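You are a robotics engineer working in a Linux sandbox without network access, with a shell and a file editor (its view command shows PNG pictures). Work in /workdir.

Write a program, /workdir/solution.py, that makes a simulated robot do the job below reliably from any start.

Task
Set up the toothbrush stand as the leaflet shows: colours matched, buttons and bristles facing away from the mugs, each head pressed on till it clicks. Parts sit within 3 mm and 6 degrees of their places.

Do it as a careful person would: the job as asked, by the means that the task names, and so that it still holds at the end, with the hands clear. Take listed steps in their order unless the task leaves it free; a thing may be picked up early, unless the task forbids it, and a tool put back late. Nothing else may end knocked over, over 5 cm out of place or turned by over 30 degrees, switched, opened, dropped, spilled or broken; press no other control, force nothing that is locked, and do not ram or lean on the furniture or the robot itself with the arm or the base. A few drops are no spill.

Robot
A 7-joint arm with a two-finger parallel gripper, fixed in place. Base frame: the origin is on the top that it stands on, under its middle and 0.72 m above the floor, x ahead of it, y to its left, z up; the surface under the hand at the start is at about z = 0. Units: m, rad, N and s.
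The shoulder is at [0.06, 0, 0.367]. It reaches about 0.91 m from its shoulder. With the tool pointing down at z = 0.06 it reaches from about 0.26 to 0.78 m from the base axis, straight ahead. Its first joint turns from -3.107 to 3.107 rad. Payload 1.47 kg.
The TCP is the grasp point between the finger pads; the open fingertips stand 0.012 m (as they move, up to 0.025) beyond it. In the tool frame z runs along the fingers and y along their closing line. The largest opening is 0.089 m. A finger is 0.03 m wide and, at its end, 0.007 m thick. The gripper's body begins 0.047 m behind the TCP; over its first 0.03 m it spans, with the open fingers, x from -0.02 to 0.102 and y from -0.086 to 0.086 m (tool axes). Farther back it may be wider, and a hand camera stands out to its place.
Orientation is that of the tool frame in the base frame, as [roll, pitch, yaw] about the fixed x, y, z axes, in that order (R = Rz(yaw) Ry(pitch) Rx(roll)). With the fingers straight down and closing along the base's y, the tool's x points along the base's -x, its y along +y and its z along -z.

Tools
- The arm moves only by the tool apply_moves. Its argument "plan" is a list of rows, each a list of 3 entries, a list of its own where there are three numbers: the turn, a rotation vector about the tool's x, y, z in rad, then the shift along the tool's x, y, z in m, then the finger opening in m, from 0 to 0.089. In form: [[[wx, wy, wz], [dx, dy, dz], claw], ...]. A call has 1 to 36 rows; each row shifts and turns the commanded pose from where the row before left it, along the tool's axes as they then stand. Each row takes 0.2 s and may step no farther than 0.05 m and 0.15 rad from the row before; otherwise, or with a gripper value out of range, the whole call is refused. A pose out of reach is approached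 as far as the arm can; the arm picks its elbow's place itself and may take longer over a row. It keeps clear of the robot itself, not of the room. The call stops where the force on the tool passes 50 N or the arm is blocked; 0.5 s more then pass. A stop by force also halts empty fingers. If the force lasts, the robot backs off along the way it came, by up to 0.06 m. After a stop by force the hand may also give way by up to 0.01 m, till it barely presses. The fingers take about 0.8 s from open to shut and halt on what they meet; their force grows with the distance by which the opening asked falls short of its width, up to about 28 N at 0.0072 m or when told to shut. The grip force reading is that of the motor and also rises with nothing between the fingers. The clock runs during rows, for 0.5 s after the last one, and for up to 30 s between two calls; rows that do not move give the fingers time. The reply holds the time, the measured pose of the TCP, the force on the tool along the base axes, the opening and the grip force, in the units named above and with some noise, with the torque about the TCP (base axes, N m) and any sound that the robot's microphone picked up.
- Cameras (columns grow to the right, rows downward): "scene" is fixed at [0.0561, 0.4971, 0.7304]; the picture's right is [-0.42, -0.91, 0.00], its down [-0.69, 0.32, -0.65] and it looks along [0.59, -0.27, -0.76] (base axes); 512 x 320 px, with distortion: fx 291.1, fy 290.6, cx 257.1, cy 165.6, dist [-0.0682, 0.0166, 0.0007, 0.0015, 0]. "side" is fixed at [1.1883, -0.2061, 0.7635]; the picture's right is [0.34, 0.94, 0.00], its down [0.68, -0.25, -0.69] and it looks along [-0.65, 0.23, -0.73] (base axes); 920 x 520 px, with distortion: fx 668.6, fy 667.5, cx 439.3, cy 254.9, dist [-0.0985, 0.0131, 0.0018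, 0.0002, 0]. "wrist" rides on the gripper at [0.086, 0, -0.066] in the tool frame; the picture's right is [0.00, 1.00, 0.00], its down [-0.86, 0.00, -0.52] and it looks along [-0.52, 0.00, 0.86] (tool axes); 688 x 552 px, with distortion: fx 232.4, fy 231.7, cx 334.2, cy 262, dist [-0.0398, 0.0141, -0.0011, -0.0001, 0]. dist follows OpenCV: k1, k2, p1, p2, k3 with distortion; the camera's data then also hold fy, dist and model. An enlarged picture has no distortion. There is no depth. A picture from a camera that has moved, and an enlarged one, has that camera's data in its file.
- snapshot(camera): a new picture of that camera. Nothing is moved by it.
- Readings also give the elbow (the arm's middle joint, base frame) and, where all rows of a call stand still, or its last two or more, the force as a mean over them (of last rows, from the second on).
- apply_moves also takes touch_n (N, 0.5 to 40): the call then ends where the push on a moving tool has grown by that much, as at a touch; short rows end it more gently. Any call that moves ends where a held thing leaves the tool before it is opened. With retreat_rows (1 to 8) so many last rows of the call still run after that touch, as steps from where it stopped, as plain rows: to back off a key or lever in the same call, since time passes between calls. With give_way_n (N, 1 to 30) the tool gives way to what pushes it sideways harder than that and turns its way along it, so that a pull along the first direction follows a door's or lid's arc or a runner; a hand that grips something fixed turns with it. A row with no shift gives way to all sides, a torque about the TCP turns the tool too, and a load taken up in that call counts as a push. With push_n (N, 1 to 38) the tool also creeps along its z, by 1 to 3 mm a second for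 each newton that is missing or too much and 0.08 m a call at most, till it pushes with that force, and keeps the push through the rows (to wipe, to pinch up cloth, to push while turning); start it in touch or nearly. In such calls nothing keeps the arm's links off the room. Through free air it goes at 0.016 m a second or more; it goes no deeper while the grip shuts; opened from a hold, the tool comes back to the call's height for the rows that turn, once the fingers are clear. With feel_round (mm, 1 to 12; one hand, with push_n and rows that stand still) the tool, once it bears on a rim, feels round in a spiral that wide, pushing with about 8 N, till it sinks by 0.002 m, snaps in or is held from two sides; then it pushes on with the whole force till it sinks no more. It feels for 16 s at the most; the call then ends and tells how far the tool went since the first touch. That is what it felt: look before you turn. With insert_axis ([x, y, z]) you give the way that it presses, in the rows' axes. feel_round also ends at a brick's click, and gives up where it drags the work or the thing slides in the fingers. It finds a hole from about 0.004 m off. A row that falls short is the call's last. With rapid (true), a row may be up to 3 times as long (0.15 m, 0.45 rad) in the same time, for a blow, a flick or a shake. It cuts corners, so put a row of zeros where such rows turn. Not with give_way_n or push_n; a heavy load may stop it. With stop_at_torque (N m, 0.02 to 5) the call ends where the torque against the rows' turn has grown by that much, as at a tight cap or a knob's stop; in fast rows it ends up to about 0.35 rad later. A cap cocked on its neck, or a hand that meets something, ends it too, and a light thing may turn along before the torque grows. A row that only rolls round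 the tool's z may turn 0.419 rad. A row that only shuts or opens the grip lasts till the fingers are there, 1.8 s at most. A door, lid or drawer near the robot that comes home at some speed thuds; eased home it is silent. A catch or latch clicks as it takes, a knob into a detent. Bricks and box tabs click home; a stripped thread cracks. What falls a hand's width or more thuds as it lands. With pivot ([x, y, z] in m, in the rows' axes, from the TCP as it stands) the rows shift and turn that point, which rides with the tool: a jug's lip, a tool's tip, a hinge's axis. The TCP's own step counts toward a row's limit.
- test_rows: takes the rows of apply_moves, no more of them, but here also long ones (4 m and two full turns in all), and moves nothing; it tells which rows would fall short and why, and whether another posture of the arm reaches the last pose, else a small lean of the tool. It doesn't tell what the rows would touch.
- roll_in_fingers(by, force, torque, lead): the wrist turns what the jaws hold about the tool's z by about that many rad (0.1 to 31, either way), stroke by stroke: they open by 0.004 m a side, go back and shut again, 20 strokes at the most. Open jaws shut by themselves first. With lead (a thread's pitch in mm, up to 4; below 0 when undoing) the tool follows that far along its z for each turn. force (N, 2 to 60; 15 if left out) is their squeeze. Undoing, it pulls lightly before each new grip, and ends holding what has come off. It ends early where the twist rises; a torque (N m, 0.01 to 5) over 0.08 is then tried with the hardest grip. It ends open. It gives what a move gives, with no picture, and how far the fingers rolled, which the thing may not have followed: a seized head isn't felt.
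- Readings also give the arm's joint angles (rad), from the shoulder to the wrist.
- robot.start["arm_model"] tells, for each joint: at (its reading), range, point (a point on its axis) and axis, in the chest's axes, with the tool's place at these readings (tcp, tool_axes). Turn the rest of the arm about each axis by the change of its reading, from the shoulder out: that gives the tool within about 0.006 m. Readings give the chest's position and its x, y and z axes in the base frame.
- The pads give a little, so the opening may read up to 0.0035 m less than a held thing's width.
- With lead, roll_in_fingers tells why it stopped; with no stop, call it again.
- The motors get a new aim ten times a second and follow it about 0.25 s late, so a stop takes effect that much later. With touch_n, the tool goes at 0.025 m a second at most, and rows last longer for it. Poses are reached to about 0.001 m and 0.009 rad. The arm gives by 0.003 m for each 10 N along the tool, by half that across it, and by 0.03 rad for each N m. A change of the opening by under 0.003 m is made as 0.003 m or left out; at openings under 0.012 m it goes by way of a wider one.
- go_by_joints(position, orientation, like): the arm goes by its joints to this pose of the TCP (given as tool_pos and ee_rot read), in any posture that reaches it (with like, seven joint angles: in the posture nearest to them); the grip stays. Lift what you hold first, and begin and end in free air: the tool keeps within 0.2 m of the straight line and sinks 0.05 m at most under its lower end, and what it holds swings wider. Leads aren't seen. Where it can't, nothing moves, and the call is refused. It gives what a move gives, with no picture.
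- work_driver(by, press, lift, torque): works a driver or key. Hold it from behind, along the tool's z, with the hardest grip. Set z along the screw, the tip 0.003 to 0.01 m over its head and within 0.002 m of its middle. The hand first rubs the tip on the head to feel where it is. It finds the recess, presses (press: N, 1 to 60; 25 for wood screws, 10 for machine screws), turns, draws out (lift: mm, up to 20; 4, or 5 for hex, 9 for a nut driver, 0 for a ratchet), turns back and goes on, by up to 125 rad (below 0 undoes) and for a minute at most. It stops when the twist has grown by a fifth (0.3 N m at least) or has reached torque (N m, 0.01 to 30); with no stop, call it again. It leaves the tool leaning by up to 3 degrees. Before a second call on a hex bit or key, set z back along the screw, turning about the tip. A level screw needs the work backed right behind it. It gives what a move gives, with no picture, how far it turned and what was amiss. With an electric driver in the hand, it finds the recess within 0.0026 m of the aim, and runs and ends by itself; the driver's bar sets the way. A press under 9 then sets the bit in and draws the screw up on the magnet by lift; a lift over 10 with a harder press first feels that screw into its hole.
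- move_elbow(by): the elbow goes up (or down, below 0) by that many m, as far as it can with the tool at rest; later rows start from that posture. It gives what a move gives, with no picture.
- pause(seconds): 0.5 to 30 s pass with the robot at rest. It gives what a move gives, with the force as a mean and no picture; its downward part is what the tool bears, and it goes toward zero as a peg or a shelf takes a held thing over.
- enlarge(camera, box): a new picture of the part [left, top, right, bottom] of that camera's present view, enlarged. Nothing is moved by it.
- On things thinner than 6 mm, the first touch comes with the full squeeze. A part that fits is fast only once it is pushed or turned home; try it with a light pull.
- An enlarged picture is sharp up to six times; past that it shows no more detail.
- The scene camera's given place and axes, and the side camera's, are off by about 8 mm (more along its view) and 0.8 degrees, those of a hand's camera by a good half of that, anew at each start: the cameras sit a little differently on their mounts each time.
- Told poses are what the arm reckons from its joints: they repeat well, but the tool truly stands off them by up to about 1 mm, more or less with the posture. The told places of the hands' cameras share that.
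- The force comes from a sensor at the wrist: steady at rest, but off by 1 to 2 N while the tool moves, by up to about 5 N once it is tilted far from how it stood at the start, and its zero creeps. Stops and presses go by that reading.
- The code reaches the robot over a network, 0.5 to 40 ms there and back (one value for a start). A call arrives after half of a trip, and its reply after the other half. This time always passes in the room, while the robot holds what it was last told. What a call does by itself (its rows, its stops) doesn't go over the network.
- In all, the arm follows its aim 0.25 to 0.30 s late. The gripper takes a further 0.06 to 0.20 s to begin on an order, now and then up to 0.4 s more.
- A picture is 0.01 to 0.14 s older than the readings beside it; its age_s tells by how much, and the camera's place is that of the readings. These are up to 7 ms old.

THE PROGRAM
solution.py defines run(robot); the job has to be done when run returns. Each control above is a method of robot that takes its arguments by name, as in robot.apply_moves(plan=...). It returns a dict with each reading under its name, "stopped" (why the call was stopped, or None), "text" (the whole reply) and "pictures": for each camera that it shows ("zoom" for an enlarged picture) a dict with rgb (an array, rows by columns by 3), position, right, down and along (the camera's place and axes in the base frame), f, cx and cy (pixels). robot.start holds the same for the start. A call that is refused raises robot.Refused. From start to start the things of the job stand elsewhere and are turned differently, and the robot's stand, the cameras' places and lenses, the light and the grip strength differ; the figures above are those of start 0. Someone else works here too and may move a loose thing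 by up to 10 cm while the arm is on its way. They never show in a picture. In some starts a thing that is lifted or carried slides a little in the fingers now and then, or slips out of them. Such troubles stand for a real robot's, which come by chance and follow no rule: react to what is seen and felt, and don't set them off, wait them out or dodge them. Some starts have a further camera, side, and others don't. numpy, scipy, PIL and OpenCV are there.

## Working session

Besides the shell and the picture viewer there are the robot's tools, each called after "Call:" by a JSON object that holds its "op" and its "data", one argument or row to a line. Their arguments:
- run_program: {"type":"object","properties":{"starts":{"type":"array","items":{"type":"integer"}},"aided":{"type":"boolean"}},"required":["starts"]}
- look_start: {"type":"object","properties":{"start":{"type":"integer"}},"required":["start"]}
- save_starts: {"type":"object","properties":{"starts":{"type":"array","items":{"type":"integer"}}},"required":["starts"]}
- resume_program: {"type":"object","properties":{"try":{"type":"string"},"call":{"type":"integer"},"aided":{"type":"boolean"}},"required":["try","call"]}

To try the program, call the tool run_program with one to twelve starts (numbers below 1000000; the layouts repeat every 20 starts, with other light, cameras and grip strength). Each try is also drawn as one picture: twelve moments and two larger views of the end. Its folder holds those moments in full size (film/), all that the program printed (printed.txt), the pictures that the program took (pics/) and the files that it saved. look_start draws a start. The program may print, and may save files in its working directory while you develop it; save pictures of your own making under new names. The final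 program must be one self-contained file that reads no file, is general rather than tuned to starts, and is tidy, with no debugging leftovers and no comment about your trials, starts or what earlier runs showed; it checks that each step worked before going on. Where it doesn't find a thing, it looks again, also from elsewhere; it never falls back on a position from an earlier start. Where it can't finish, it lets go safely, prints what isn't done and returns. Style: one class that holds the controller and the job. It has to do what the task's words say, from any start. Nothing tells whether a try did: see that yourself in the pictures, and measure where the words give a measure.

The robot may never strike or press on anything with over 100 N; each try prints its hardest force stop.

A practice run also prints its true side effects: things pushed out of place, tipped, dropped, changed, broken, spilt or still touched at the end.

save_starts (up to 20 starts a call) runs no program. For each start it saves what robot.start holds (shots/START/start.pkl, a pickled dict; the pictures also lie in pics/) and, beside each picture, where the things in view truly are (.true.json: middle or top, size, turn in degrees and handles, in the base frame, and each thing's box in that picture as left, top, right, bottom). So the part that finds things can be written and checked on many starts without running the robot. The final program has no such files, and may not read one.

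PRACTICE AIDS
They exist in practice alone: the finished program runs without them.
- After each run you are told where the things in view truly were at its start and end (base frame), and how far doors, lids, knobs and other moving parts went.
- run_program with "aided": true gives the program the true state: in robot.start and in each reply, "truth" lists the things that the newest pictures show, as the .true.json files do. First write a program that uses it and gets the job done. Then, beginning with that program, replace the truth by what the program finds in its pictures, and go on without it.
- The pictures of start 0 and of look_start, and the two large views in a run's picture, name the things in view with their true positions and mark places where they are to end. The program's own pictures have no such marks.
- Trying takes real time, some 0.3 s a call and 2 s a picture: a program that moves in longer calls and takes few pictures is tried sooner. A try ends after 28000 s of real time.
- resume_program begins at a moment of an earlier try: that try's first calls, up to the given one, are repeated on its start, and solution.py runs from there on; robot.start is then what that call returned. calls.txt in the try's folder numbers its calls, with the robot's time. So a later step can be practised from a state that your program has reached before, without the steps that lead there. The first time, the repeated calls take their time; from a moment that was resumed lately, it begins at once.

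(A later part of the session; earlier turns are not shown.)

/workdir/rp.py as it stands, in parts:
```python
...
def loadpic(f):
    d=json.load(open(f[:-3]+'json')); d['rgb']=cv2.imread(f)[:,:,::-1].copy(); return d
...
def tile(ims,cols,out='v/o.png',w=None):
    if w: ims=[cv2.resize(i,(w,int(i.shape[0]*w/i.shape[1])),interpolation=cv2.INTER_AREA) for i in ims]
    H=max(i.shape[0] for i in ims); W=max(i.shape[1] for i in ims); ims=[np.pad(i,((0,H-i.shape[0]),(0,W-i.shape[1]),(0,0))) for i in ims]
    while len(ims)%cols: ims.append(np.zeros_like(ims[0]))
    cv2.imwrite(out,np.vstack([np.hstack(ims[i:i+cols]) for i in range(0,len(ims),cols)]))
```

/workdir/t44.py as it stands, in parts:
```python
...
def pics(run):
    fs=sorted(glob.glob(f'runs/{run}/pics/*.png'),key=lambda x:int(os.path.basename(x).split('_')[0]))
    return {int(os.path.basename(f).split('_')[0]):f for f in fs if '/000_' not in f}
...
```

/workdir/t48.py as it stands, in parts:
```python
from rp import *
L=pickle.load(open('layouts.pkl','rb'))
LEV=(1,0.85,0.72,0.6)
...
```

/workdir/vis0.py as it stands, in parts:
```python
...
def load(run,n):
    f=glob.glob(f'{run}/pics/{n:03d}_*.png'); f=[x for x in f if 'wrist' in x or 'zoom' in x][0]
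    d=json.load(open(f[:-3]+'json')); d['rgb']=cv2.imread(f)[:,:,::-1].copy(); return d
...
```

Call:
{"op": "run_program", "data": {
  "starts": [901,903,905,906,908,909,910,911,913,914,916,917]
}}

```text
start 901: the program ran to its end; ended at 904 s after 525 calls; force stops 1, the hardest at 50 N; side effects: none; picture: runs/036_start901/film.png
truly, at the start (base frame, m): blue tooth mug middle [0.632, -0.347, 0.044], turned 136.0 degrees; blue toothbrush handle middle [0.279, 0.039, 0.084], turned 140.0 degrees; blue marker ring middle [0.649, 0.064, 0.013], turned -145.0 degrees; pink tooth mug middle [0.581, -0.009, 0.044], turned 51.0 degrees; pink toothbrush handle middle [0.223, 0.096, 0.084], turned 152.0 degrees; pink marker ring middle [0.489, 0.096, 0.013], turned 50.0 degrees; green tooth mug middle [0.733, -0.254, 0.044], turned 9.0 degrees; green toothbrush handle middle [0.339, 0.099, 0.084], turned 149.0 degrees; green marker ring middle [0.579, 0.1, 0.013], turned -64.0 degrees; yellow tooth mug middle [0.654, -0.201, 0.044], turned 133.0 degrees; yellow toothbrush handle middle [0.283, 0.156, 0.084], turned 118.0 degrees; yellow marker ring middle [0.677, -0.112, 0.013], turned -71.0 degrees; stand-up toothpaste middle [0.415, 0.32, 0.068], turned 33.0 degrees; brush head middle [0.8, -0.175, 0.046], turned 156.0 degrees; brush head middle [0.758, -0.133, 0.046], turned 121.0 degrees; brush head middle [0.715, -0.09, 0.046], turned 149.0 degrees
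truly, at the end (base frame, m): blue tooth mug middle [0.551, -0.178, 0.062], turned 151.0 degrees; blue toothbrush handle middle [0.597, -0.133, 0.101], turned 135.0 degrees; blue marker ring middle [0.596, -0.133, 0.153], turned 156.0 degrees; pink tooth mug middle [0.501, -0.129, 0.062], turned 36.0 degrees; pink toothbrush handle middle [0.546, -0.083, 0.101], turned 135.0 degrees; pink marker ring middle [0.546, -0.082, 0.153], turned 52.0 degrees; green tooth mug middle [0.451, -0.079, 0.062], turned 129.0 degrees; green toothbrush handle middle [0.497, -0.033, 0.101], turned 135.0 degrees; green marker ring middle [0.497, -0.034, 0.153], turned -36.0 degrees; yellow tooth mug middle [0.401, -0.029, 0.062], turned 163.0 degrees; yellow toothbrush handle middle [0.447, 0.016, 0.101], turned 136.0 degrees; yellow marker ring middle [0.447, 0.016, 0.153], turned -65.0 degrees; stand-up toothpaste middle [0.365, 0.017, 0.086], turned 135.0 degrees; brush head middle [0.598, -0.132, 0.196], turned 134.0 degrees; brush head middle [0.449, 0.017, 0.196], turned 134.0 degrees; brush head middle [0.499, -0.032, 0.196], turned 137.0 degrees
The stand is set up.

start 903: the program ran to its end; ended at 901 s after 522 calls; force stops 1, the hardest at 50 N; side effects: none; picture: runs/036_start903/film.png
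truly, at the start (base frame, m): blue tooth mug middle [0.195, -0.703, 0.044], turned -55.0 degrees; blue toothbrush handle middle [0.225, -0.17, 0.084], turned 95.0 degrees; blue marker ring middle [0.42, -0.267, 0.013], turned -158.0 degrees; pink tooth mug middle [0.225, -0.605, 0.044], turned 90.0 degrees; pink toothbrush handle middle [0.225, -0.09, 0.084], turned 107.0 degrees; pink marker ring middle [0.383, -0.447, 0.013], turned 45.0 degrees; green tooth mug middle [0.339, -0.717, 0.044], turned 180.0 degrees; green toothbrush handle middle [0.31, -0.17, 0.084], turned 104.0 degrees; green marker ring middle [0.487, -0.405, 0.013], turned 162.0 degrees; yellow tooth mug middle [0.312, -0.627, 0.044], turned 61.0 degrees; yellow toothbrush handle middle [0.31, -0.09, 0.084], turned 73.0 degrees; yellow marker ring middle [0.499, -0.283, 0.013], turned -100.0 degrees; stand-up toothpaste middle [0.495, -0.212, 0.068], turned -4.0 degrees; brush head middle [0.442, -0.689, 0.046], turned 111.0 degrees; brush head middle [0.442, -0.631, 0.046], turned 76.0 degrees; brush head middle [0.442, -0.57, 0.046], turned 104.0 degrees
truly, at the end (base frame, m): blue tooth mug middle [0.263, -0.516, 0.062], turned -39.0 degrees; blue toothbrush handle middle [0.328, -0.516, 0.101], turned 90.0 degrees; blue marker ring middle [0.329, -0.516, 0.153], turned -175.0 degrees; pink tooth mug middle [0.263, -0.446, 0.062], turned 106.0 degrees; pink toothbrush handle middle [0.328, -0.445, 0.101], turned 90.0 degrees; pink marker ring middle [0.328, -0.445, 0.153], turned 51.0 degrees; green tooth mug middle [0.263, -0.375, 0.062], turned 135.0 degrees; green toothbrush handle middle [0.328, -0.376, 0.101], turned 90.0 degrees; green marker ring middle [0.328, -0.376, 0.153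], turned 147.0 degrees; yellow tooth mug middle [0.263, -0.305, 0.062], turned 17.0 degrees; yellow toothbrush handle middle [0.328, -0.306, 0.101], turned 91.0 degrees; yellow marker ring middle [0.328, -0.305, 0.153], turned -174.0 degrees; stand-up toothpaste middle [0.271, -0.247, 0.086], turned 90.0 degrees; brush head middle [0.33, -0.516, 0.196], turned 90.0 degrees; brush head middle [0.33, -0.306, 0.196], turned 90.0 degrees; brush head middle [0.33, -0.376, 0.196], turned 91.0 degrees
The stand is set up.

start 905: the program ran to its end; ended at 1178 s after 620 calls; force stops 1, the hardest at 50 N; side effects: none; picture: runs/036_start905/film.png
truly, at the start (base frame, m): blue tooth mug middle [0.615, -0.226, 0.044], turned 136.0 degrees; blue toothbrush handle middle [0.244, 0.145, 0.084], turned 140.0 degrees; blue marker ring middle [0.505, 0.236, 0.013], turned 73.0 degrees; pink tooth mug middle [0.552, -0.163, 0.044], turned 135.0 degrees; pink toothbrush handle middle [0.187, 0.202, 0.084], turned 152.0 degrees; pink marker ring middle [0.58, 0.03, 0.013], turned -159.0 degrees; green tooth mug middle [0.682, -0.159, 0.044], turned 129.0 degrees; green toothbrush handle middle [0.304, 0.205, 0.084], turned 149.0 degrees; green marker ring middle [0.464, 0.16, 0.013], turned -106.0 degrees; yellow tooth mug middle [0.617, -0.111, 0.044], turned 150.0 degrees; yellow toothbrush handle middle [0.247, 0.262, 0.084], turned 118.0 degrees; yellow marker ring middle [0.677, 0.071, 0.013], turned -18.0 degrees; stand-up toothpaste middle [0.355, 0.407, 0.068], turned -111.0 degrees; brush head middle [0.764, -0.069, 0.046], turned 156.0 degrees; brush head middle [0.723, -0.027, 0.046], turned 121.0 degrees; brush head middle [0.68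, 0.016, 0.046], turned 149.0 degrees
truly, at the end (base frame, m): blue tooth mug middle [0.515, -0.072, 0.062], turned -164.0 degrees; blue toothbrush handle middle [0.561, -0.027, 0.102], turned 137.0 degrees; blue marker ring middle [0.561, -0.027, 0.153], turned -15.0 degrees; pink tooth mug middle [0.465, -0.023, 0.062], turned 151.0 degrees; pink toothbrush handle middle [0.511, 0.023, 0.102], turned 135.0 degrees; pink marker ring middle [0.512, 0.023, 0.153], turned -159.0 degrees; green tooth mug middle [0.416, 0.027, 0.062], turned 144.0 degrees; green toothbrush handle middle [0.462, 0.073, 0.102], turned 134.0 degrees; green marker ring middle [0.462, 0.073, 0.153], turned -106.0 degrees; yellow tooth mug middle [0.367, 0.076, 0.062], turned 89.0 degrees; yellow toothbrush handle middle [0.412, 0.122, 0.102], turned 133.0 degrees; yellow marker ring middle [0.412, 0.122, 0.153], turned -20.0 degrees; stand-up toothpaste middle [0.33, 0.123, 0.086], turned -45.0 degrees; brush head middle [0.513, 0.025, 0.196], turned 135.0 degrees; brush head middle [0.413, 0.123, 0.196], turned 133.0 degrees; brush head middle [0.463, 0.074, 0.196], turned 136.0 degrees
the head slipped out of the fingers
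The stand is set up.

start 906: the program ran to its end; ended at 899 s after 509 calls; force stops 1, the hardest at 50 N; side effects: none; picture: runs/036_start906/film.png
truly, at the start (base frame, m): blue tooth mug middle [0.615, -0.297, 0.044], turned 136.0 degrees; blue toothbrush handle middle [0.244, 0.074, 0.084], turned 140.0 degrees; blue marker ring middle [0.598, 0.027, 0.013], turned 48.0 degrees; pink tooth mug middle [0.552, -0.233, 0.044], turned 136.0 degrees; pink toothbrush handle middle [0.187, 0.131, 0.084], turned 152.0 degrees; pink marker ring middle [0.679, -0.135, 0.013], turned 6.0 degrees; green tooth mug middle [0.702, 0.032, 0.044], turned 161.0 degrees; green toothbrush handle middle [0.304, 0.134, 0.084], turned 149.0 degrees; green marker ring middle [0.536, 0.064, 0.013], turned -41.0 degrees; yellow tooth mug middle [0.616, -0.193, 0.044], turned 45.0 degrees; yellow toothbrush handle middle [0.247, 0.191, 0.084], turned 118.0 degrees; yellow marker ring middle [0.522, 0.169, 0.013], turned -76.0 degrees; stand-up toothpaste middle [0.376, 0.304, 0.068], turned -25.0 degrees; brush head middle [0.765, -0.139, 0.046], turned 156.0 degrees; brush head middle [0.723, -0.098, 0.046], turned 121.0 degrees; brush head middle [0.68, -0.055, 0.046], turned 149.0 degrees
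truly, at the end (base frame, m): blue tooth mug middle [0.516, -0.143, 0.062], turned 151.0 degrees; blue toothbrush handle middle [0.562, -0.096, 0.102], turned 135.0 degrees; blue marker ring middle [0.562, -0.096, 0.153], turned 75.0 degrees; pink tooth mug middle [0.465, -0.092, 0.062], turned 165.0 degrees; pink toothbrush handle middle [0.511, -0.047, 0.102], turned 135.0 degrees; pink marker ring middle [0.511, -0.047, 0.153], turned 6.0 degrees; green tooth mug middle [0.415, -0.044, 0.062], turned -168.0 degrees; green toothbrush handle middle [0.462, 0.001, 0.102], turned 135.0 degrees; green marker ring middle [0.462, 0.001, 0.153], turned -55.0 degrees; yellow tooth mug middle [0.367, 0.006, 0.062], turned 105.0 degrees; yellow toothbrush handle middle [0.412, 0.051, 0.102], turned 135.0 degrees; yellow marker ring middle [0.412, 0.051, 0.153], turned -91.0 degrees; stand-up toothpaste middle [0.33, 0.052, 0.086], turned -45.0 degrees; brush head middle [0.563, -0.095, 0.196], turned 133.0 degrees; brush head middle [0.463, 0.003, 0.196], turned 134.0 degrees; brush head middle [0.512, -0.046, 0.196], turned 131.0 degrees
The stand is set up.

start 908: the program ran to its end; ended at 887 s after 524 calls; force stops 0; side effects: none; picture: runs/036_start908/film.png
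truly, at the start (base frame, m): blue tooth mug middle [0.627, -0.31, 0.044], turned 133.0 degrees; blue toothbrush handle middle [0.244, 0.074, 0.084], turned 140.0 degrees; blue marker ring middle [0.744, -0.063, 0.013], turned -37.0 degrees; pink tooth mug middle [0.552, -0.233, 0.044], turned 136.0 degrees; pink toothbrush handle middle [0.187, 0.131, 0.084], turned 152.0 degrees; pink marker ring middle [0.722, -0.177, 0.013], turned 41.0 degrees; green tooth mug middle [0.682, -0.23, 0.044], turned 129.0 degrees; green toothbrush handle middle [0.304, 0.134, 0.084], turned 149.0 degrees; green marker ring middle [0.46, 0.097, 0.013], turned 116.0 degrees; yellow tooth mug middle [0.619, -0.166, 0.044], turned 133.0 degrees; yellow toothbrush handle middle [0.247, 0.191, 0.084], turned 118.0 degrees; yellow marker ring middle [0.564, 0.14, 0.013], turned -59.0 degrees; stand-up toothpaste middle [0.404, 0.315, 0.068], turned -161.0 degrees; brush head middle [0.765, -0.139, 0.046], turned 156.0 degrees; brush head middle [0.723, -0.098, 0.046], turned 121.0 degrees; brush head middle [0.68, -0.055, 0.046], turned 149.0 degrees
truly, at the end (base frame, m): blue tooth mug middle [0.516, -0.143, 0.062], turned 148.0 degrees; blue toothbrush handle middle [0.56, -0.097, 0.102], turned 135.0 degrees; blue marker ring middle [0.56, -0.097, 0.153], turned -39.0 degrees; pink tooth mug middle [0.465, -0.093, 0.062], turned 165.0 degrees; pink toothbrush handle middle [0.512, -0.047, 0.102], turned 136.0 degrees; pink marker ring middle [0.512, -0.047, 0.153], turned 41.0 degrees; green tooth mug middle [0.416, -0.043, 0.062], turned 159.0 degrees; green toothbrush handle middle [0.462, 0.002, 0.102], turned 135.0 degrees; green marker ring middle [0.462, 0.002, 0.153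], turned 99.0 degrees; yellow tooth mug middle [0.366, 0.006, 0.062], turned 74.0 degrees; yellow toothbrush handle middle [0.413, 0.053, 0.102], turned 135.0 degrees; yellow marker ring middle [0.412, 0.053, 0.153], turned -130.0 degrees; stand-up toothpaste middle [0.33, 0.052, 0.086], turned -45.0 degrees; brush head middle [0.562, -0.096, 0.196], turned 135.0 degrees; brush head middle [0.414, 0.054, 0.196], turned 134.0 degrees; brush head middle [0.464, 0.004, 0.196], turned 139.0 degrees
The stand is set up.

start 909: the program ran to its end; ended at 911 s after 506 calls; force stops 0; side effects: none; picture: runs/036_start909/film.png
truly, at the start (base frame, m): blue tooth mug middle [0.65, -0.347, 0.044], turned -174.0 degrees; blue toothbrush handle middle [0.279, 0.039, 0.084], turned 140.0 degrees; blue marker ring middle [0.613, 0.076, 0.013], turned -159.0 degrees; pink tooth mug middle [0.587, -0.268, 0.044], turned 136.0 degrees; pink toothbrush handle middle [0.223, 0.096, 0.084], turned 152.0 degrees; pink marker ring middle [0.685, -0.008, 0.013], turned 21.0 degrees; green tooth mug middle [0.761, -0.233, 0.044], turned 39.0 degrees; green toothbrush handle middle [0.339, 0.099, 0.084], turned 149.0 degrees; green marker ring middle [0.508, 0.043, 0.013], turned 72.0 degrees; yellow tooth mug middle [0.654, -0.201, 0.044], turned 133.0 degrees; yellow toothbrush handle middle [0.283, 0.156, 0.084], turned 118.0 degrees; yellow marker ring middle [0.648, -0.114, 0.013], turned -46.0 degrees; stand-up toothpaste middle [0.42, 0.2, 0.068], turned -101.0 degrees; brush head middle [0.8, -0.175, 0.046], turned 156.0 degrees; brush head middle [0.758, -0.133, 0.046], turned 121.0 degrees; brush head middle [0.715, -0.09, 0.046], turned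 149.0 degrees
truly, at the end (base frame, m): blue tooth mug middle [0.551, -0.179, 0.062], turned -159.0 degrees; blue toothbrush handle middle [0.597, -0.132, 0.102], turned 135.0 degrees; blue marker ring middle [0.597, -0.132, 0.153], turned 143.0 degrees; pink tooth mug middle [0.5, -0.128, 0.062], turned 166.0 degrees; pink toothbrush handle middle [0.547, -0.083, 0.102], turned 135.0 degrees; pink marker ring middle [0.547, -0.083, 0.153], turned -6.0 degrees; green tooth mug middle [0.451, -0.079, 0.062], turned 114.0 degrees; green toothbrush handle middle [0.498, -0.033, 0.102], turned 135.0 degrees; green marker ring middle [0.498, -0.033, 0.153], turned 74.0 degrees; yellow tooth mug middle [0.402, -0.029, 0.062], turned 118.0 degrees; yellow toothbrush handle middle [0.447, 0.016, 0.102], turned 134.0 degrees; yellow marker ring middle [0.447, 0.017, 0.153], turned -32.0 degrees; stand-up toothpaste middle [0.365, 0.016, 0.086], turned -45.0 degrees; brush head middle [0.598, -0.13, 0.196], turned 136.0 degrees; brush head middle [0.448, 0.018, 0.196], turned 133.0 degrees; brush head middle [0.499, -0.032, 0.196], turned 139.0 degrees
The stand is set up.

start 910: the program ran to its end; ended at 953 s after 536 calls; force stops 0; side effects: none; picture: runs/036_start910/film.png
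truly, at the start (base frame, m): blue tooth mug middle [0.378, -0.609, 0.044], turned -89.0 degrees; blue toothbrush handle middle [0.225, -0.07, 0.084], turned 95.0 degrees; blue marker ring middle [0.393, -0.234, 0.013], turned -98.0 degrees; pink tooth mug middle [0.21, -0.524, 0.044], turned 144.0 degrees; pink toothbrush handle middle [0.225, 0.01, 0.084], turned 107.0 degrees; pink marker ring middle [0.384, -0.405, 0.013], turned 135.0 degrees; green tooth mug middle [0.519, -0.494, 0.044], turned 62.0 degrees; green toothbrush handle middle [0.31, -0.07, 0.084], turned 104.0 degrees; green marker ring middle [0.411, -0.134, 0.013], turned 138.0 degrees; yellow tooth mug middle [0.308, -0.526, 0.044], turned 85.0 degrees; yellow toothbrush handle middle [0.31, 0.01, 0.084], turned 73.0 degrees; yellow marker ring middle [0.494, -0.374, 0.013], turned 40.0 degrees; stand-up toothpaste middle [0.495, -0.052, 0.068], turned 117.0 degrees; brush head middle [0.442, -0.589, 0.046], turned 111.0 degrees; brush head middle [0.442, -0.531, 0.046], turned 76.0 degrees; brush head middle [0.442, -0.47, 0.046], turned 104.0 degrees
truly, at the end (base frame, m): blue tooth mug middle [0.263, -0.416, 0.062], turned -89.0 degrees; blue toothbrush handle middle [0.328, -0.416, 0.101], turned 90.0 degrees; blue marker ring middle [0.328, -0.416, 0.153], turned -110.0 degrees; pink tooth mug middle [0.263, -0.345, 0.062], turned -156.0 degrees; pink toothbrush handle middle [0.329, -0.345, 0.101], turned 90.0 degrees; pink marker ring middle [0.329, -0.344, 0.153], turned 133.0 degrees; green tooth mug middle [0.262, -0.275, 0.062], turned -29.0 degrees; green toothbrush handle middle [0.327, -0.275, 0.101], turned 90.0 degrees; green marker ring middle [0.327, -0.275, 0.153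], turned 125.0 degrees; yellow tooth mug middle [0.264, -0.205, 0.062], turned 101.0 degrees; yellow toothbrush handle middle [0.328, -0.205, 0.101], turned 90.0 degrees; yellow marker ring middle [0.328, -0.204, 0.153], turned 55.0 degrees; stand-up toothpaste middle [0.271, -0.147, 0.086], turned 90.0 degrees; brush head middle [0.33, -0.416, 0.196], turned 91.0 degrees; brush head middle [0.329, -0.275, 0.196], turned 88.0 degrees; brush head middle [0.331, -0.345, 0.196], turned 91.0 degrees
The stand is set up.

start 911: the program ran to its end; ended at 904 s after 504 calls; force stops 0; side effects: none; picture: runs/036_start911/film.png
truly, at the start (base frame, m): blue tooth mug middle [0.615, -0.226, 0.044], turned 136.0 degrees; blue toothbrush handle middle [0.244, 0.145, 0.084], turned 140.0 degrees; blue marker ring middle [0.421, 0.214, 0.013], turned -66.0 degrees; pink tooth mug middle [0.552, -0.162, 0.044], turned 136.0 degrees; pink toothbrush handle middle [0.187, 0.202, 0.084], turned 152.0 degrees; pink marker ring middle [0.553, 0.085, 0.013], turned 129.0 degrees; green tooth mug middle [0.677, -0.184, 0.044], turned -44.0 degrees; green toothbrush handle middle [0.304, 0.205, 0.084], turned 149.0 degrees; green marker ring middle [0.607, 0.144, 0.013], turned 158.0 degrees; yellow tooth mug middle [0.619, -0.095, 0.044], turned 133.0 degrees; yellow toothbrush handle middle [0.247, 0.262, 0.084], turned 118.0 degrees; yellow marker ring middle [0.467, 0.143, 0.013], turned 64.0 degrees; stand-up toothpaste middle [0.298, 0.032, 0.068], turned 143.0 degrees; brush head middle [0.764, -0.069, 0.046], turned 156.0 degrees; brush head middle [0.723, -0.027, 0.046], turned 121.0 degrees; brush head middle [0.68, 0.016, 0.046], turned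 149.0 degrees
truly, at the end (base frame, m): blue tooth mug middle [0.515, -0.072, 0.062], turned -164.0 degrees; blue toothbrush handle middle [0.56, -0.026, 0.101], turned 135.0 degrees; blue marker ring middle [0.56, -0.026, 0.153], turned -69.0 degrees; pink tooth mug middle [0.465, -0.023, 0.062], turned 150.0 degrees; pink toothbrush handle middle [0.512, 0.023, 0.101], turned 135.0 degrees; pink marker ring middle [0.511, 0.023, 0.153], turned 114.0 degrees; green tooth mug middle [0.416, 0.027, 0.062], turned -29.0 degrees; green toothbrush handle middle [0.461, 0.072, 0.101], turned 135.0 degrees; green marker ring middle [0.462, 0.073, 0.153], turned 144.0 degrees; yellow tooth mug middle [0.366, 0.077, 0.062], turned 134.0 degrees; yellow toothbrush handle middle [0.413, 0.123, 0.101], turned 135.0 degrees; yellow marker ring middle [0.413, 0.122, 0.153], turned 64.0 degrees; stand-up toothpaste middle [0.33, 0.122, 0.086], turned -45.0 degrees; brush head middle [0.562, -0.025, 0.196], turned 133.0 degrees; brush head middle [0.463, 0.074, 0.196], turned 133.0 degrees; brush head middle [0.513, 0.024, 0.196], turned 133.0 degrees
The stand is set up.

start 913: the program ran to its end; ended at 883 s after 501 calls; force stops 0; side effects: none; picture: runs/036_start913/film.png
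truly, at the start (base frame, m): blue tooth mug middle [0.595, -0.408, 0.044], turned -10.0 degrees; blue toothbrush handle middle [0.244, 0.004, 0.084], turned 140.0 degrees; blue marker ring middle [0.689, -0.084, 0.013], turned 143.0 degrees; pink tooth mug middle [0.552, -0.304, 0.044], turned 136.0 degrees; pink toothbrush handle middle [0.187, 0.06, 0.084], turned 152.0 degrees; pink marker ring middle [0.617, -0.037, 0.013], turned 176.0 degrees; green tooth mug middle [0.71, -0.284, 0.044], turned 28.0 degrees; green toothbrush handle middle [0.304, 0.064, 0.084], turned 149.0 degrees; green marker ring middle [0.515, -0.029, 0.013], turned -79.0 degrees; yellow tooth mug middle [0.632, -0.229, 0.044], turned -112.0 degrees; yellow toothbrush handle middle [0.247, 0.12, 0.084], turned 118.0 degrees; yellow marker ring middle [0.648, -0.015, 0.013], turned -129.0 degrees; stand-up toothpaste middle [0.335, -0.139, 0.068], turned 51.0 degrees; brush head middle [0.765, -0.21, 0.046], turned 156.0 degrees; brush head middle [0.723, -0.168, 0.046], turned 121.0 degrees; brush head middle [0.68, -0.125, 0.046], turned 149.0 degrees
truly, at the end (base frame, m): blue tooth mug middle [0.516, -0.213, 0.062], turned 5.0 degrees; blue toothbrush handle middle [0.561, -0.167, 0.101], turned 134.0 degrees; blue marker ring middle [0.561, -0.166, 0.153], turned 145.0 degrees; pink tooth mug middle [0.465, -0.163, 0.062], turned 166.0 degrees; pink toothbrush handle middle [0.511, -0.118, 0.101], turned 136.0 degrees; pink marker ring middle [0.511, -0.118, 0.153], turned -122.0 degrees; green tooth mug middle [0.416, -0.114, 0.062], turned -47.0 degrees; green toothbrush handle middle [0.462, -0.068, 0.101], turned 136.0 degrees; green marker ring middle [0.462, -0.068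, 0.153], turned -68.0 degrees; yellow tooth mug middle [0.366, -0.064, 0.062], turned -97.0 degrees; yellow toothbrush handle middle [0.412, -0.018, 0.101], turned 135.0 degrees; yellow marker ring middle [0.412, -0.019, 0.153], turned -130.0 degrees; stand-up toothpaste middle [0.331, -0.018, 0.086], turned 135.0 degrees; brush head middle [0.562, -0.165, 0.196], turned 135.0 degrees; brush head middle [0.414, -0.017, 0.196], turned 135.0 degrees; brush head middle [0.464, -0.066, 0.196], turned 137.0 degrees
The stand is set up.

start 914: the program ran to its end; ended at 902 s after 523 calls; force stops 1, the hardest at 50 N; side effects: none; picture: runs/036_start914/film.png
truly, at the start (base frame, m): blue tooth mug middle [0.655, -0.283, 0.044], turned 166.0 degrees; blue toothbrush handle middle [0.244, 0.074, 0.084], turned 140.0 degrees; blue marker ring middle [0.584, 0.023, 0.013], turned 129.0 degrees; pink tooth mug middle [0.552, -0.233, 0.044], turned 136.0 degrees; pink toothbrush handle middle [0.187, 0.131, 0.084], turned 152.0 degrees; pink marker ring middle [0.483, 0.21, 0.013], turned 11.0 degrees; green tooth mug middle [0.715, -0.213, 0.044], turned -99.0 degrees; green toothbrush handle middle [0.304, 0.134, 0.084], turned 149.0 degrees; green marker ring middle [0.584, 0.084, 0.013], turned 29.0 degrees; yellow tooth mug middle [0.619, -0.166, 0.044], turned 133.0 degrees; yellow toothbrush handle middle [0.247, 0.191, 0.084], turned 118.0 degrees; yellow marker ring middle [0.424, 0.132, 0.013], turned -52.0 degrees; stand-up toothpaste middle [0.445, 0.268, 0.068], turned -42.0 degrees; brush head middle [0.765, -0.139, 0.046], turned 156.0 degrees; brush head middle [0.723, -0.098, 0.046], turned 121.0 degrees; brush head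 middle [0.68, -0.055, 0.046], turned 149.0 degrees
truly, at the end (base frame, m): blue tooth mug middle [0.515, -0.142, 0.062], turned -179.0 degrees; blue toothbrush handle middle [0.561, -0.097, 0.101], turned 136.0 degrees; blue marker ring middle [0.562, -0.097, 0.153], turned 68.0 degrees; pink tooth mug middle [0.466, -0.093, 0.062], turned 166.0 degrees; pink toothbrush handle middle [0.511, -0.047, 0.101], turned 134.0 degrees; pink marker ring middle [0.51, -0.047, 0.153], turned -19.0 degrees; green tooth mug middle [0.416, -0.044, 0.062], turned -24.0 degrees; green toothbrush handle middle [0.462, 0.003, 0.101], turned 135.0 degrees; green marker ring middle [0.462, 0.003, 0.153], turned 72.0 degrees; yellow tooth mug middle [0.366, 0.006, 0.062], turned -152.0 degrees; yellow toothbrush handle middle [0.412, 0.052, 0.101], turned 136.0 degrees; yellow marker ring middle [0.412, 0.052, 0.153], turned -50.0 degrees; stand-up toothpaste middle [0.33, 0.052, 0.086], turned -45.0 degrees; brush head middle [0.563, -0.096, 0.196], turned 134.0 degrees; brush head middle [0.413, 0.053, 0.196], turned 134.0 degrees; brush head middle [0.463, 0.005, 0.196], turned 137.0 degrees
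The stand is set up.

start 916: the program ran to its end; ended at 914 s after 531 calls; force stops 2, the hardest at 50 N; side effects: none; picture: runs/036_start916/film.png
truly, at the start (base frame, m): blue tooth mug middle [0.71, -0.305, 0.044], turned -104.0 degrees; blue toothbrush handle middle [0.315, 0.074, 0.084], turned 140.0 degrees; blue marker ring middle [0.506, 0.166, 0.013], turned -160.0 degrees; pink tooth mug middle [0.622, -0.233, 0.044], turned 136.0 degrees; pink toothbrush handle middle [0.258, 0.131, 0.084], turned 152.0 degrees; pink marker ring middle [0.801, -0.029, 0.013], turned 24.0 degrees; green tooth mug middle [0.789, -0.193, 0.044], turned 154.0 degrees; green toothbrush handle middle [0.375, 0.135, 0.084], turned 149.0 degrees; green marker ring middle [0.66, 0.121, 0.013], turned -5.0 degrees; yellow tooth mug middle [0.689, -0.166, 0.044], turned 133.0 degrees; yellow toothbrush handle middle [0.318, 0.191, 0.084], turned 118.0 degrees; yellow marker ring middle [0.6, 0.153, 0.013], turned 18.0 degrees; stand-up toothpaste middle [0.452, 0.211, 0.068], turned 49.0 degrees; brush head middle [0.835, -0.139, 0.046], turned 156.0 degrees; brush head middle [0.794, -0.098, 0.046], turned 121.0 degrees; brush head middle [0.751, -0.055, 0.046], turned 149.0 degrees
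truly, at the end (base frame, m): blue tooth mug middle [0.585, -0.143, 0.062], turned -89.0 degrees; blue toothbrush handle middle [0.632, -0.096, 0.101], turned 135.0 degrees; blue marker ring middle [0.632, -0.096, 0.153], turned -128.0 degrees; pink tooth mug middle [0.536, -0.093, 0.062], turned 151.0 degrees; pink toothbrush handle middle [0.582, -0.047, 0.101], turned 136.0 degrees; pink marker ring middle [0.582, -0.047, 0.153], turned 21.0 degrees; green tooth mug middle [0.487, -0.043, 0.062], turned 95.0 degrees; green toothbrush handle middle [0.533, 0.002, 0.101], turned 135.0 degrees; green marker ring middle [0.533, 0.002, 0.153], turned -69.0 degrees; yellow tooth mug middle [0.437, 0.005, 0.062], turned 149.0 degrees; yellow toothbrush handle middle [0.483, 0.052, 0.101], turned 136.0 degrees; yellow marker ring middle [0.483, 0.052, 0.153], turned -14.0 degrees; stand-up toothpaste middle [0.401, 0.052, 0.086], turned 135.0 degrees; brush head middle [0.633, -0.095, 0.196], turned 136.0 degrees; brush head middle [0.485, 0.054, 0.196], turned 131.0 degrees; brush head middle [0.534, 0.003, 0.196], turned 135.0 degrees
The stand is set up.

start 917: the program ran to its end; ended at 929 s after 528 calls; force stops 1, the hardest at 50 N; side effects: none; picture: runs/036_start917/film.png
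truly, at the start (base frame, m): blue tooth mug middle [0.686, -0.297, 0.044], turned 136.0 degrees; blue toothbrush handle middle [0.315, 0.074, 0.084], turned 140.0 degrees; blue marker ring middle [0.515, 0.11, 0.013], turned -18.0 degrees; pink tooth mug middle [0.711, -0.144, 0.044], turned -43.0 degrees; pink toothbrush handle middle [0.258, 0.131, 0.084], turned 152.0 degrees; pink marker ring middle [0.596, 0.176, 0.013], turned -21.0 degrees; green tooth mug middle [0.809, -0.193, 0.044], turned 134.0 degrees; green toothbrush handle middle [0.375, 0.135, 0.084], turned 149.0 degrees; green marker ring middle [0.664, -0.05, 0.013], turned 32.0 degrees; yellow tooth mug middle [0.67, 0.077, 0.044], turned 49.0 degrees; yellow toothbrush handle middle [0.318, 0.191, 0.084], turned 118.0 degrees; yellow marker ring middle [0.545, 0.077, 0.013], turned -92.0 degrees; stand-up toothpaste middle [0.443, 0.271, 0.068], turned 49.0 degrees; brush head middle [0.835, -0.139, 0.046], turned 156.0 degrees; brush head middle [0.794, -0.098, 0.046], turned 121.0 degrees; brush head middle [0.751, -0.055, 0.046], turned 149.0 degrees
truly, at the end (base frame, m): blue tooth mug middle [0.585, -0.142, 0.062], turned 151.0 degrees; blue toothbrush handle middle [0.632, -0.096, 0.102], turned 136.0 degrees; blue marker ring middle [0.631, -0.096, 0.153], turned -31.0 degrees; pink tooth mug middle [0.536, -0.094, 0.062], turned -44.0 degrees; pink toothbrush handle middle [0.581, -0.047, 0.102], turned 136.0 degrees; pink marker ring middle [0.582, -0.047, 0.153], turned -45.0 degrees; green tooth mug middle [0.487, -0.043, 0.062], turned 44.0 degrees; green toothbrush handle middle [0.532, 0.003, 0.102], turned 134.0 degrees; green marker ring middle [0.532, 0.003, 0.153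], turned 31.0 degrees; yellow tooth mug middle [0.438, 0.006, 0.062], turned 50.0 degrees; yellow toothbrush handle middle [0.483, 0.051, 0.102], turned 135.0 degrees; yellow marker ring middle [0.483, 0.051, 0.153], turned -98.0 degrees; stand-up toothpaste middle [0.402, 0.052, 0.086], turned 135.0 degrees; brush head middle [0.633, -0.095, 0.196], turned 136.0 degrees; brush head middle [0.485, 0.053, 0.196], turned 133.0 degrees; brush head middle [0.534, 0.005, 0.196], turned 136.0 degrees
The stand is set up.
```

```bash
cd /workdir && cat ev.py | head -50; ls runs/036_start905 runs/036_start905/film; python ev.py 036 901 903 905 906 908 909 910 911 913 914 916 917 2>&1 | cut -c1-250; for s in 901 903 905 906 908 909 910 911 913 914 916 917; do echo $s $(grep -ci -E "snap|click" runs/036_start$s/calls.txt) $(grep -ci thud runs/036_start$s/calls.txt); done; head -5 runs/036_start905/calls.txt
```

```text
import sys,re
for run in sys.argv[2:]:
    print('==',run)
    for l in open(f'runs/{sys.argv[1]}_start{run}/log.txt'):
        if re.search(r'\] (DROP|SETBACK|study|truth|detour|elbow)',l) or (re.search(r'\] search',l) and int(re.search(r'c(\d+)',l)[1])>25) or re.search(r'PLAN .* None ',l):
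            print(re.sub(r'\[\d+\|','[',l.rstrip()).replace('the move was stopped: stopped in','').replace('the force on the tool passed its limit','force').replace(' (the readings are from after the stop); the commanded pose is now the measured one','')[:150])
runs/036_start905:
calls.txt
film
film.png
pics
printed.txt
solution.py

runs/036_start905/film:
00_0s.png
01_74s.png
02_105s.png
03_156s.png
04_220s.png
05_280s.png
06_392s.png
07_491s.png
08_674s.png
09_926s.png
10_1030s.png
11_1178s.png
== 901
Traceback (most recent call last):
  File "/workdir/ev.py", line 4, in <module>
    for l in open(f'runs/{sys.argv[1]}_start{run}/log.txt'):
             ~~~~^^^^^^^^^^^^^^^^^^^^^^^^^^^^^^^^^^^^^^^^^^
FileNotFoundError: [Errno 2] No such file or directory: 'runs/036_start901/log.txt'
901 30 0
903 30 0
905 44 0
906 30 0
908 30 0
909 30 0
910 30 0
911 30 0
913 30 0
914 30 0
916 30 0
917 30 0
1 2.2 s apply_moves
2 5.7 s go_by_joints
3 6.7 s apply_moves
4 6.8 s snapshot
5 11.5 s apply_moves
```

View /workdir/runs/036_start905/film.png

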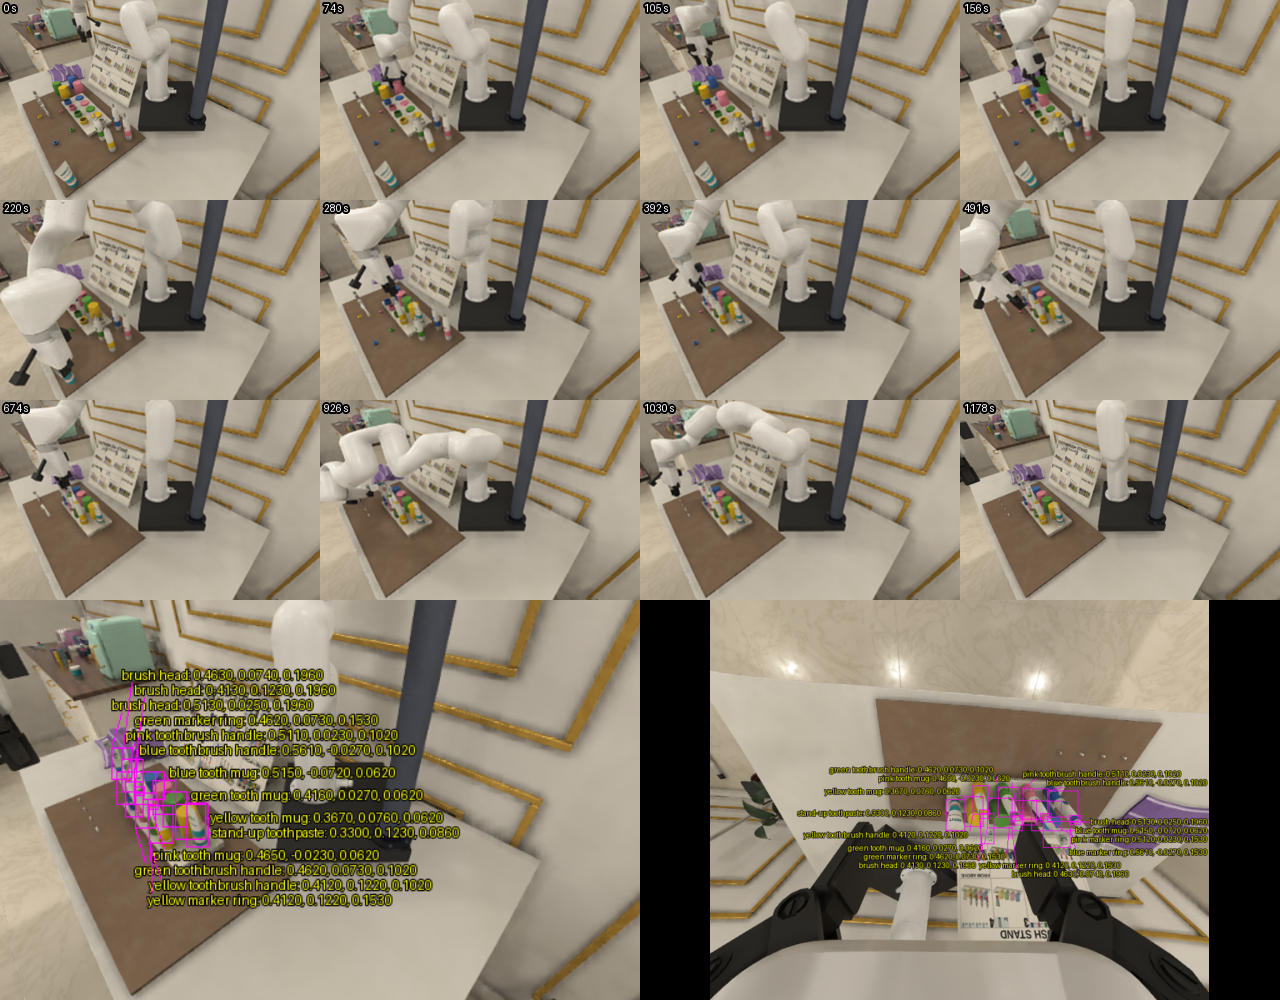

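```bash
cd /workdir && cat > t52.py <<'E'
from t44 import *
L=pickle.load(open('layouts.pkl','rb'))
ims=[]
for s in (901,903,905,906,908,909,910,911,913,914,916,917):
    run=f'036_start{s}'; P=pics(run); Z=[n for n in P if 'zoom' in P[n]][-4:]
    p=loadpic(P[Z[-2]] ); ims.append(cv2.putText(p['rgb'][::-1,::-1,::-1].copy(),str(s),(6,36),0,1.3,(0,255,255),3))
tile(ims,4,'v/o.png',480)
ims=[]
for s in (901,903,905,906,908,909,910,911,913,914,916,917):
    run=f'036_start{s}'; P=pics(run); Z=[n for n in P if 'zoom' in P[n]][-4:]
    p=loadpic(P[Z[0]] ); ims.append(cv2.putText(p['rgb'][::-1,::-1,::-1].copy(),str(s),(6,36),0,1.3,(0,255,255),3))
tile(ims,4,'v/o2.png',480)
print(L[1][0], L[1][1][:2])
E
python t52.py
```

```text
[[-0.7042 -0.71    0.      0.5209]
 [ 0.71   -0.7042  0.     -0.0589]
 [ 0.      0.      1.      0.026 ]
 [ 0.      0.      0.      1.    ]] [('mug', 'blue', array([[-0.7193, -0.6947,  0.    ,  0.632 ],
       [ 0.6947, -0.7193,  0.    , -0.347 ],
       [ 0.    ,  0.    ,  1.    ,  0.008 ],
       [ 0.    ,  0.    ,  0.    ,  1.    ]])), ('handle', 'blue', array([[-0.766 , -0.6428,  0.    ,  0.279 ],
       [ 0.6428, -0.766 ,  0.    ,  0.039 ],
       [ 0.    ,  0.    ,  1.    ,  0.008 ],
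       [ 0.    ,  0.    ,  0.    ,  1.    ]]))]
```

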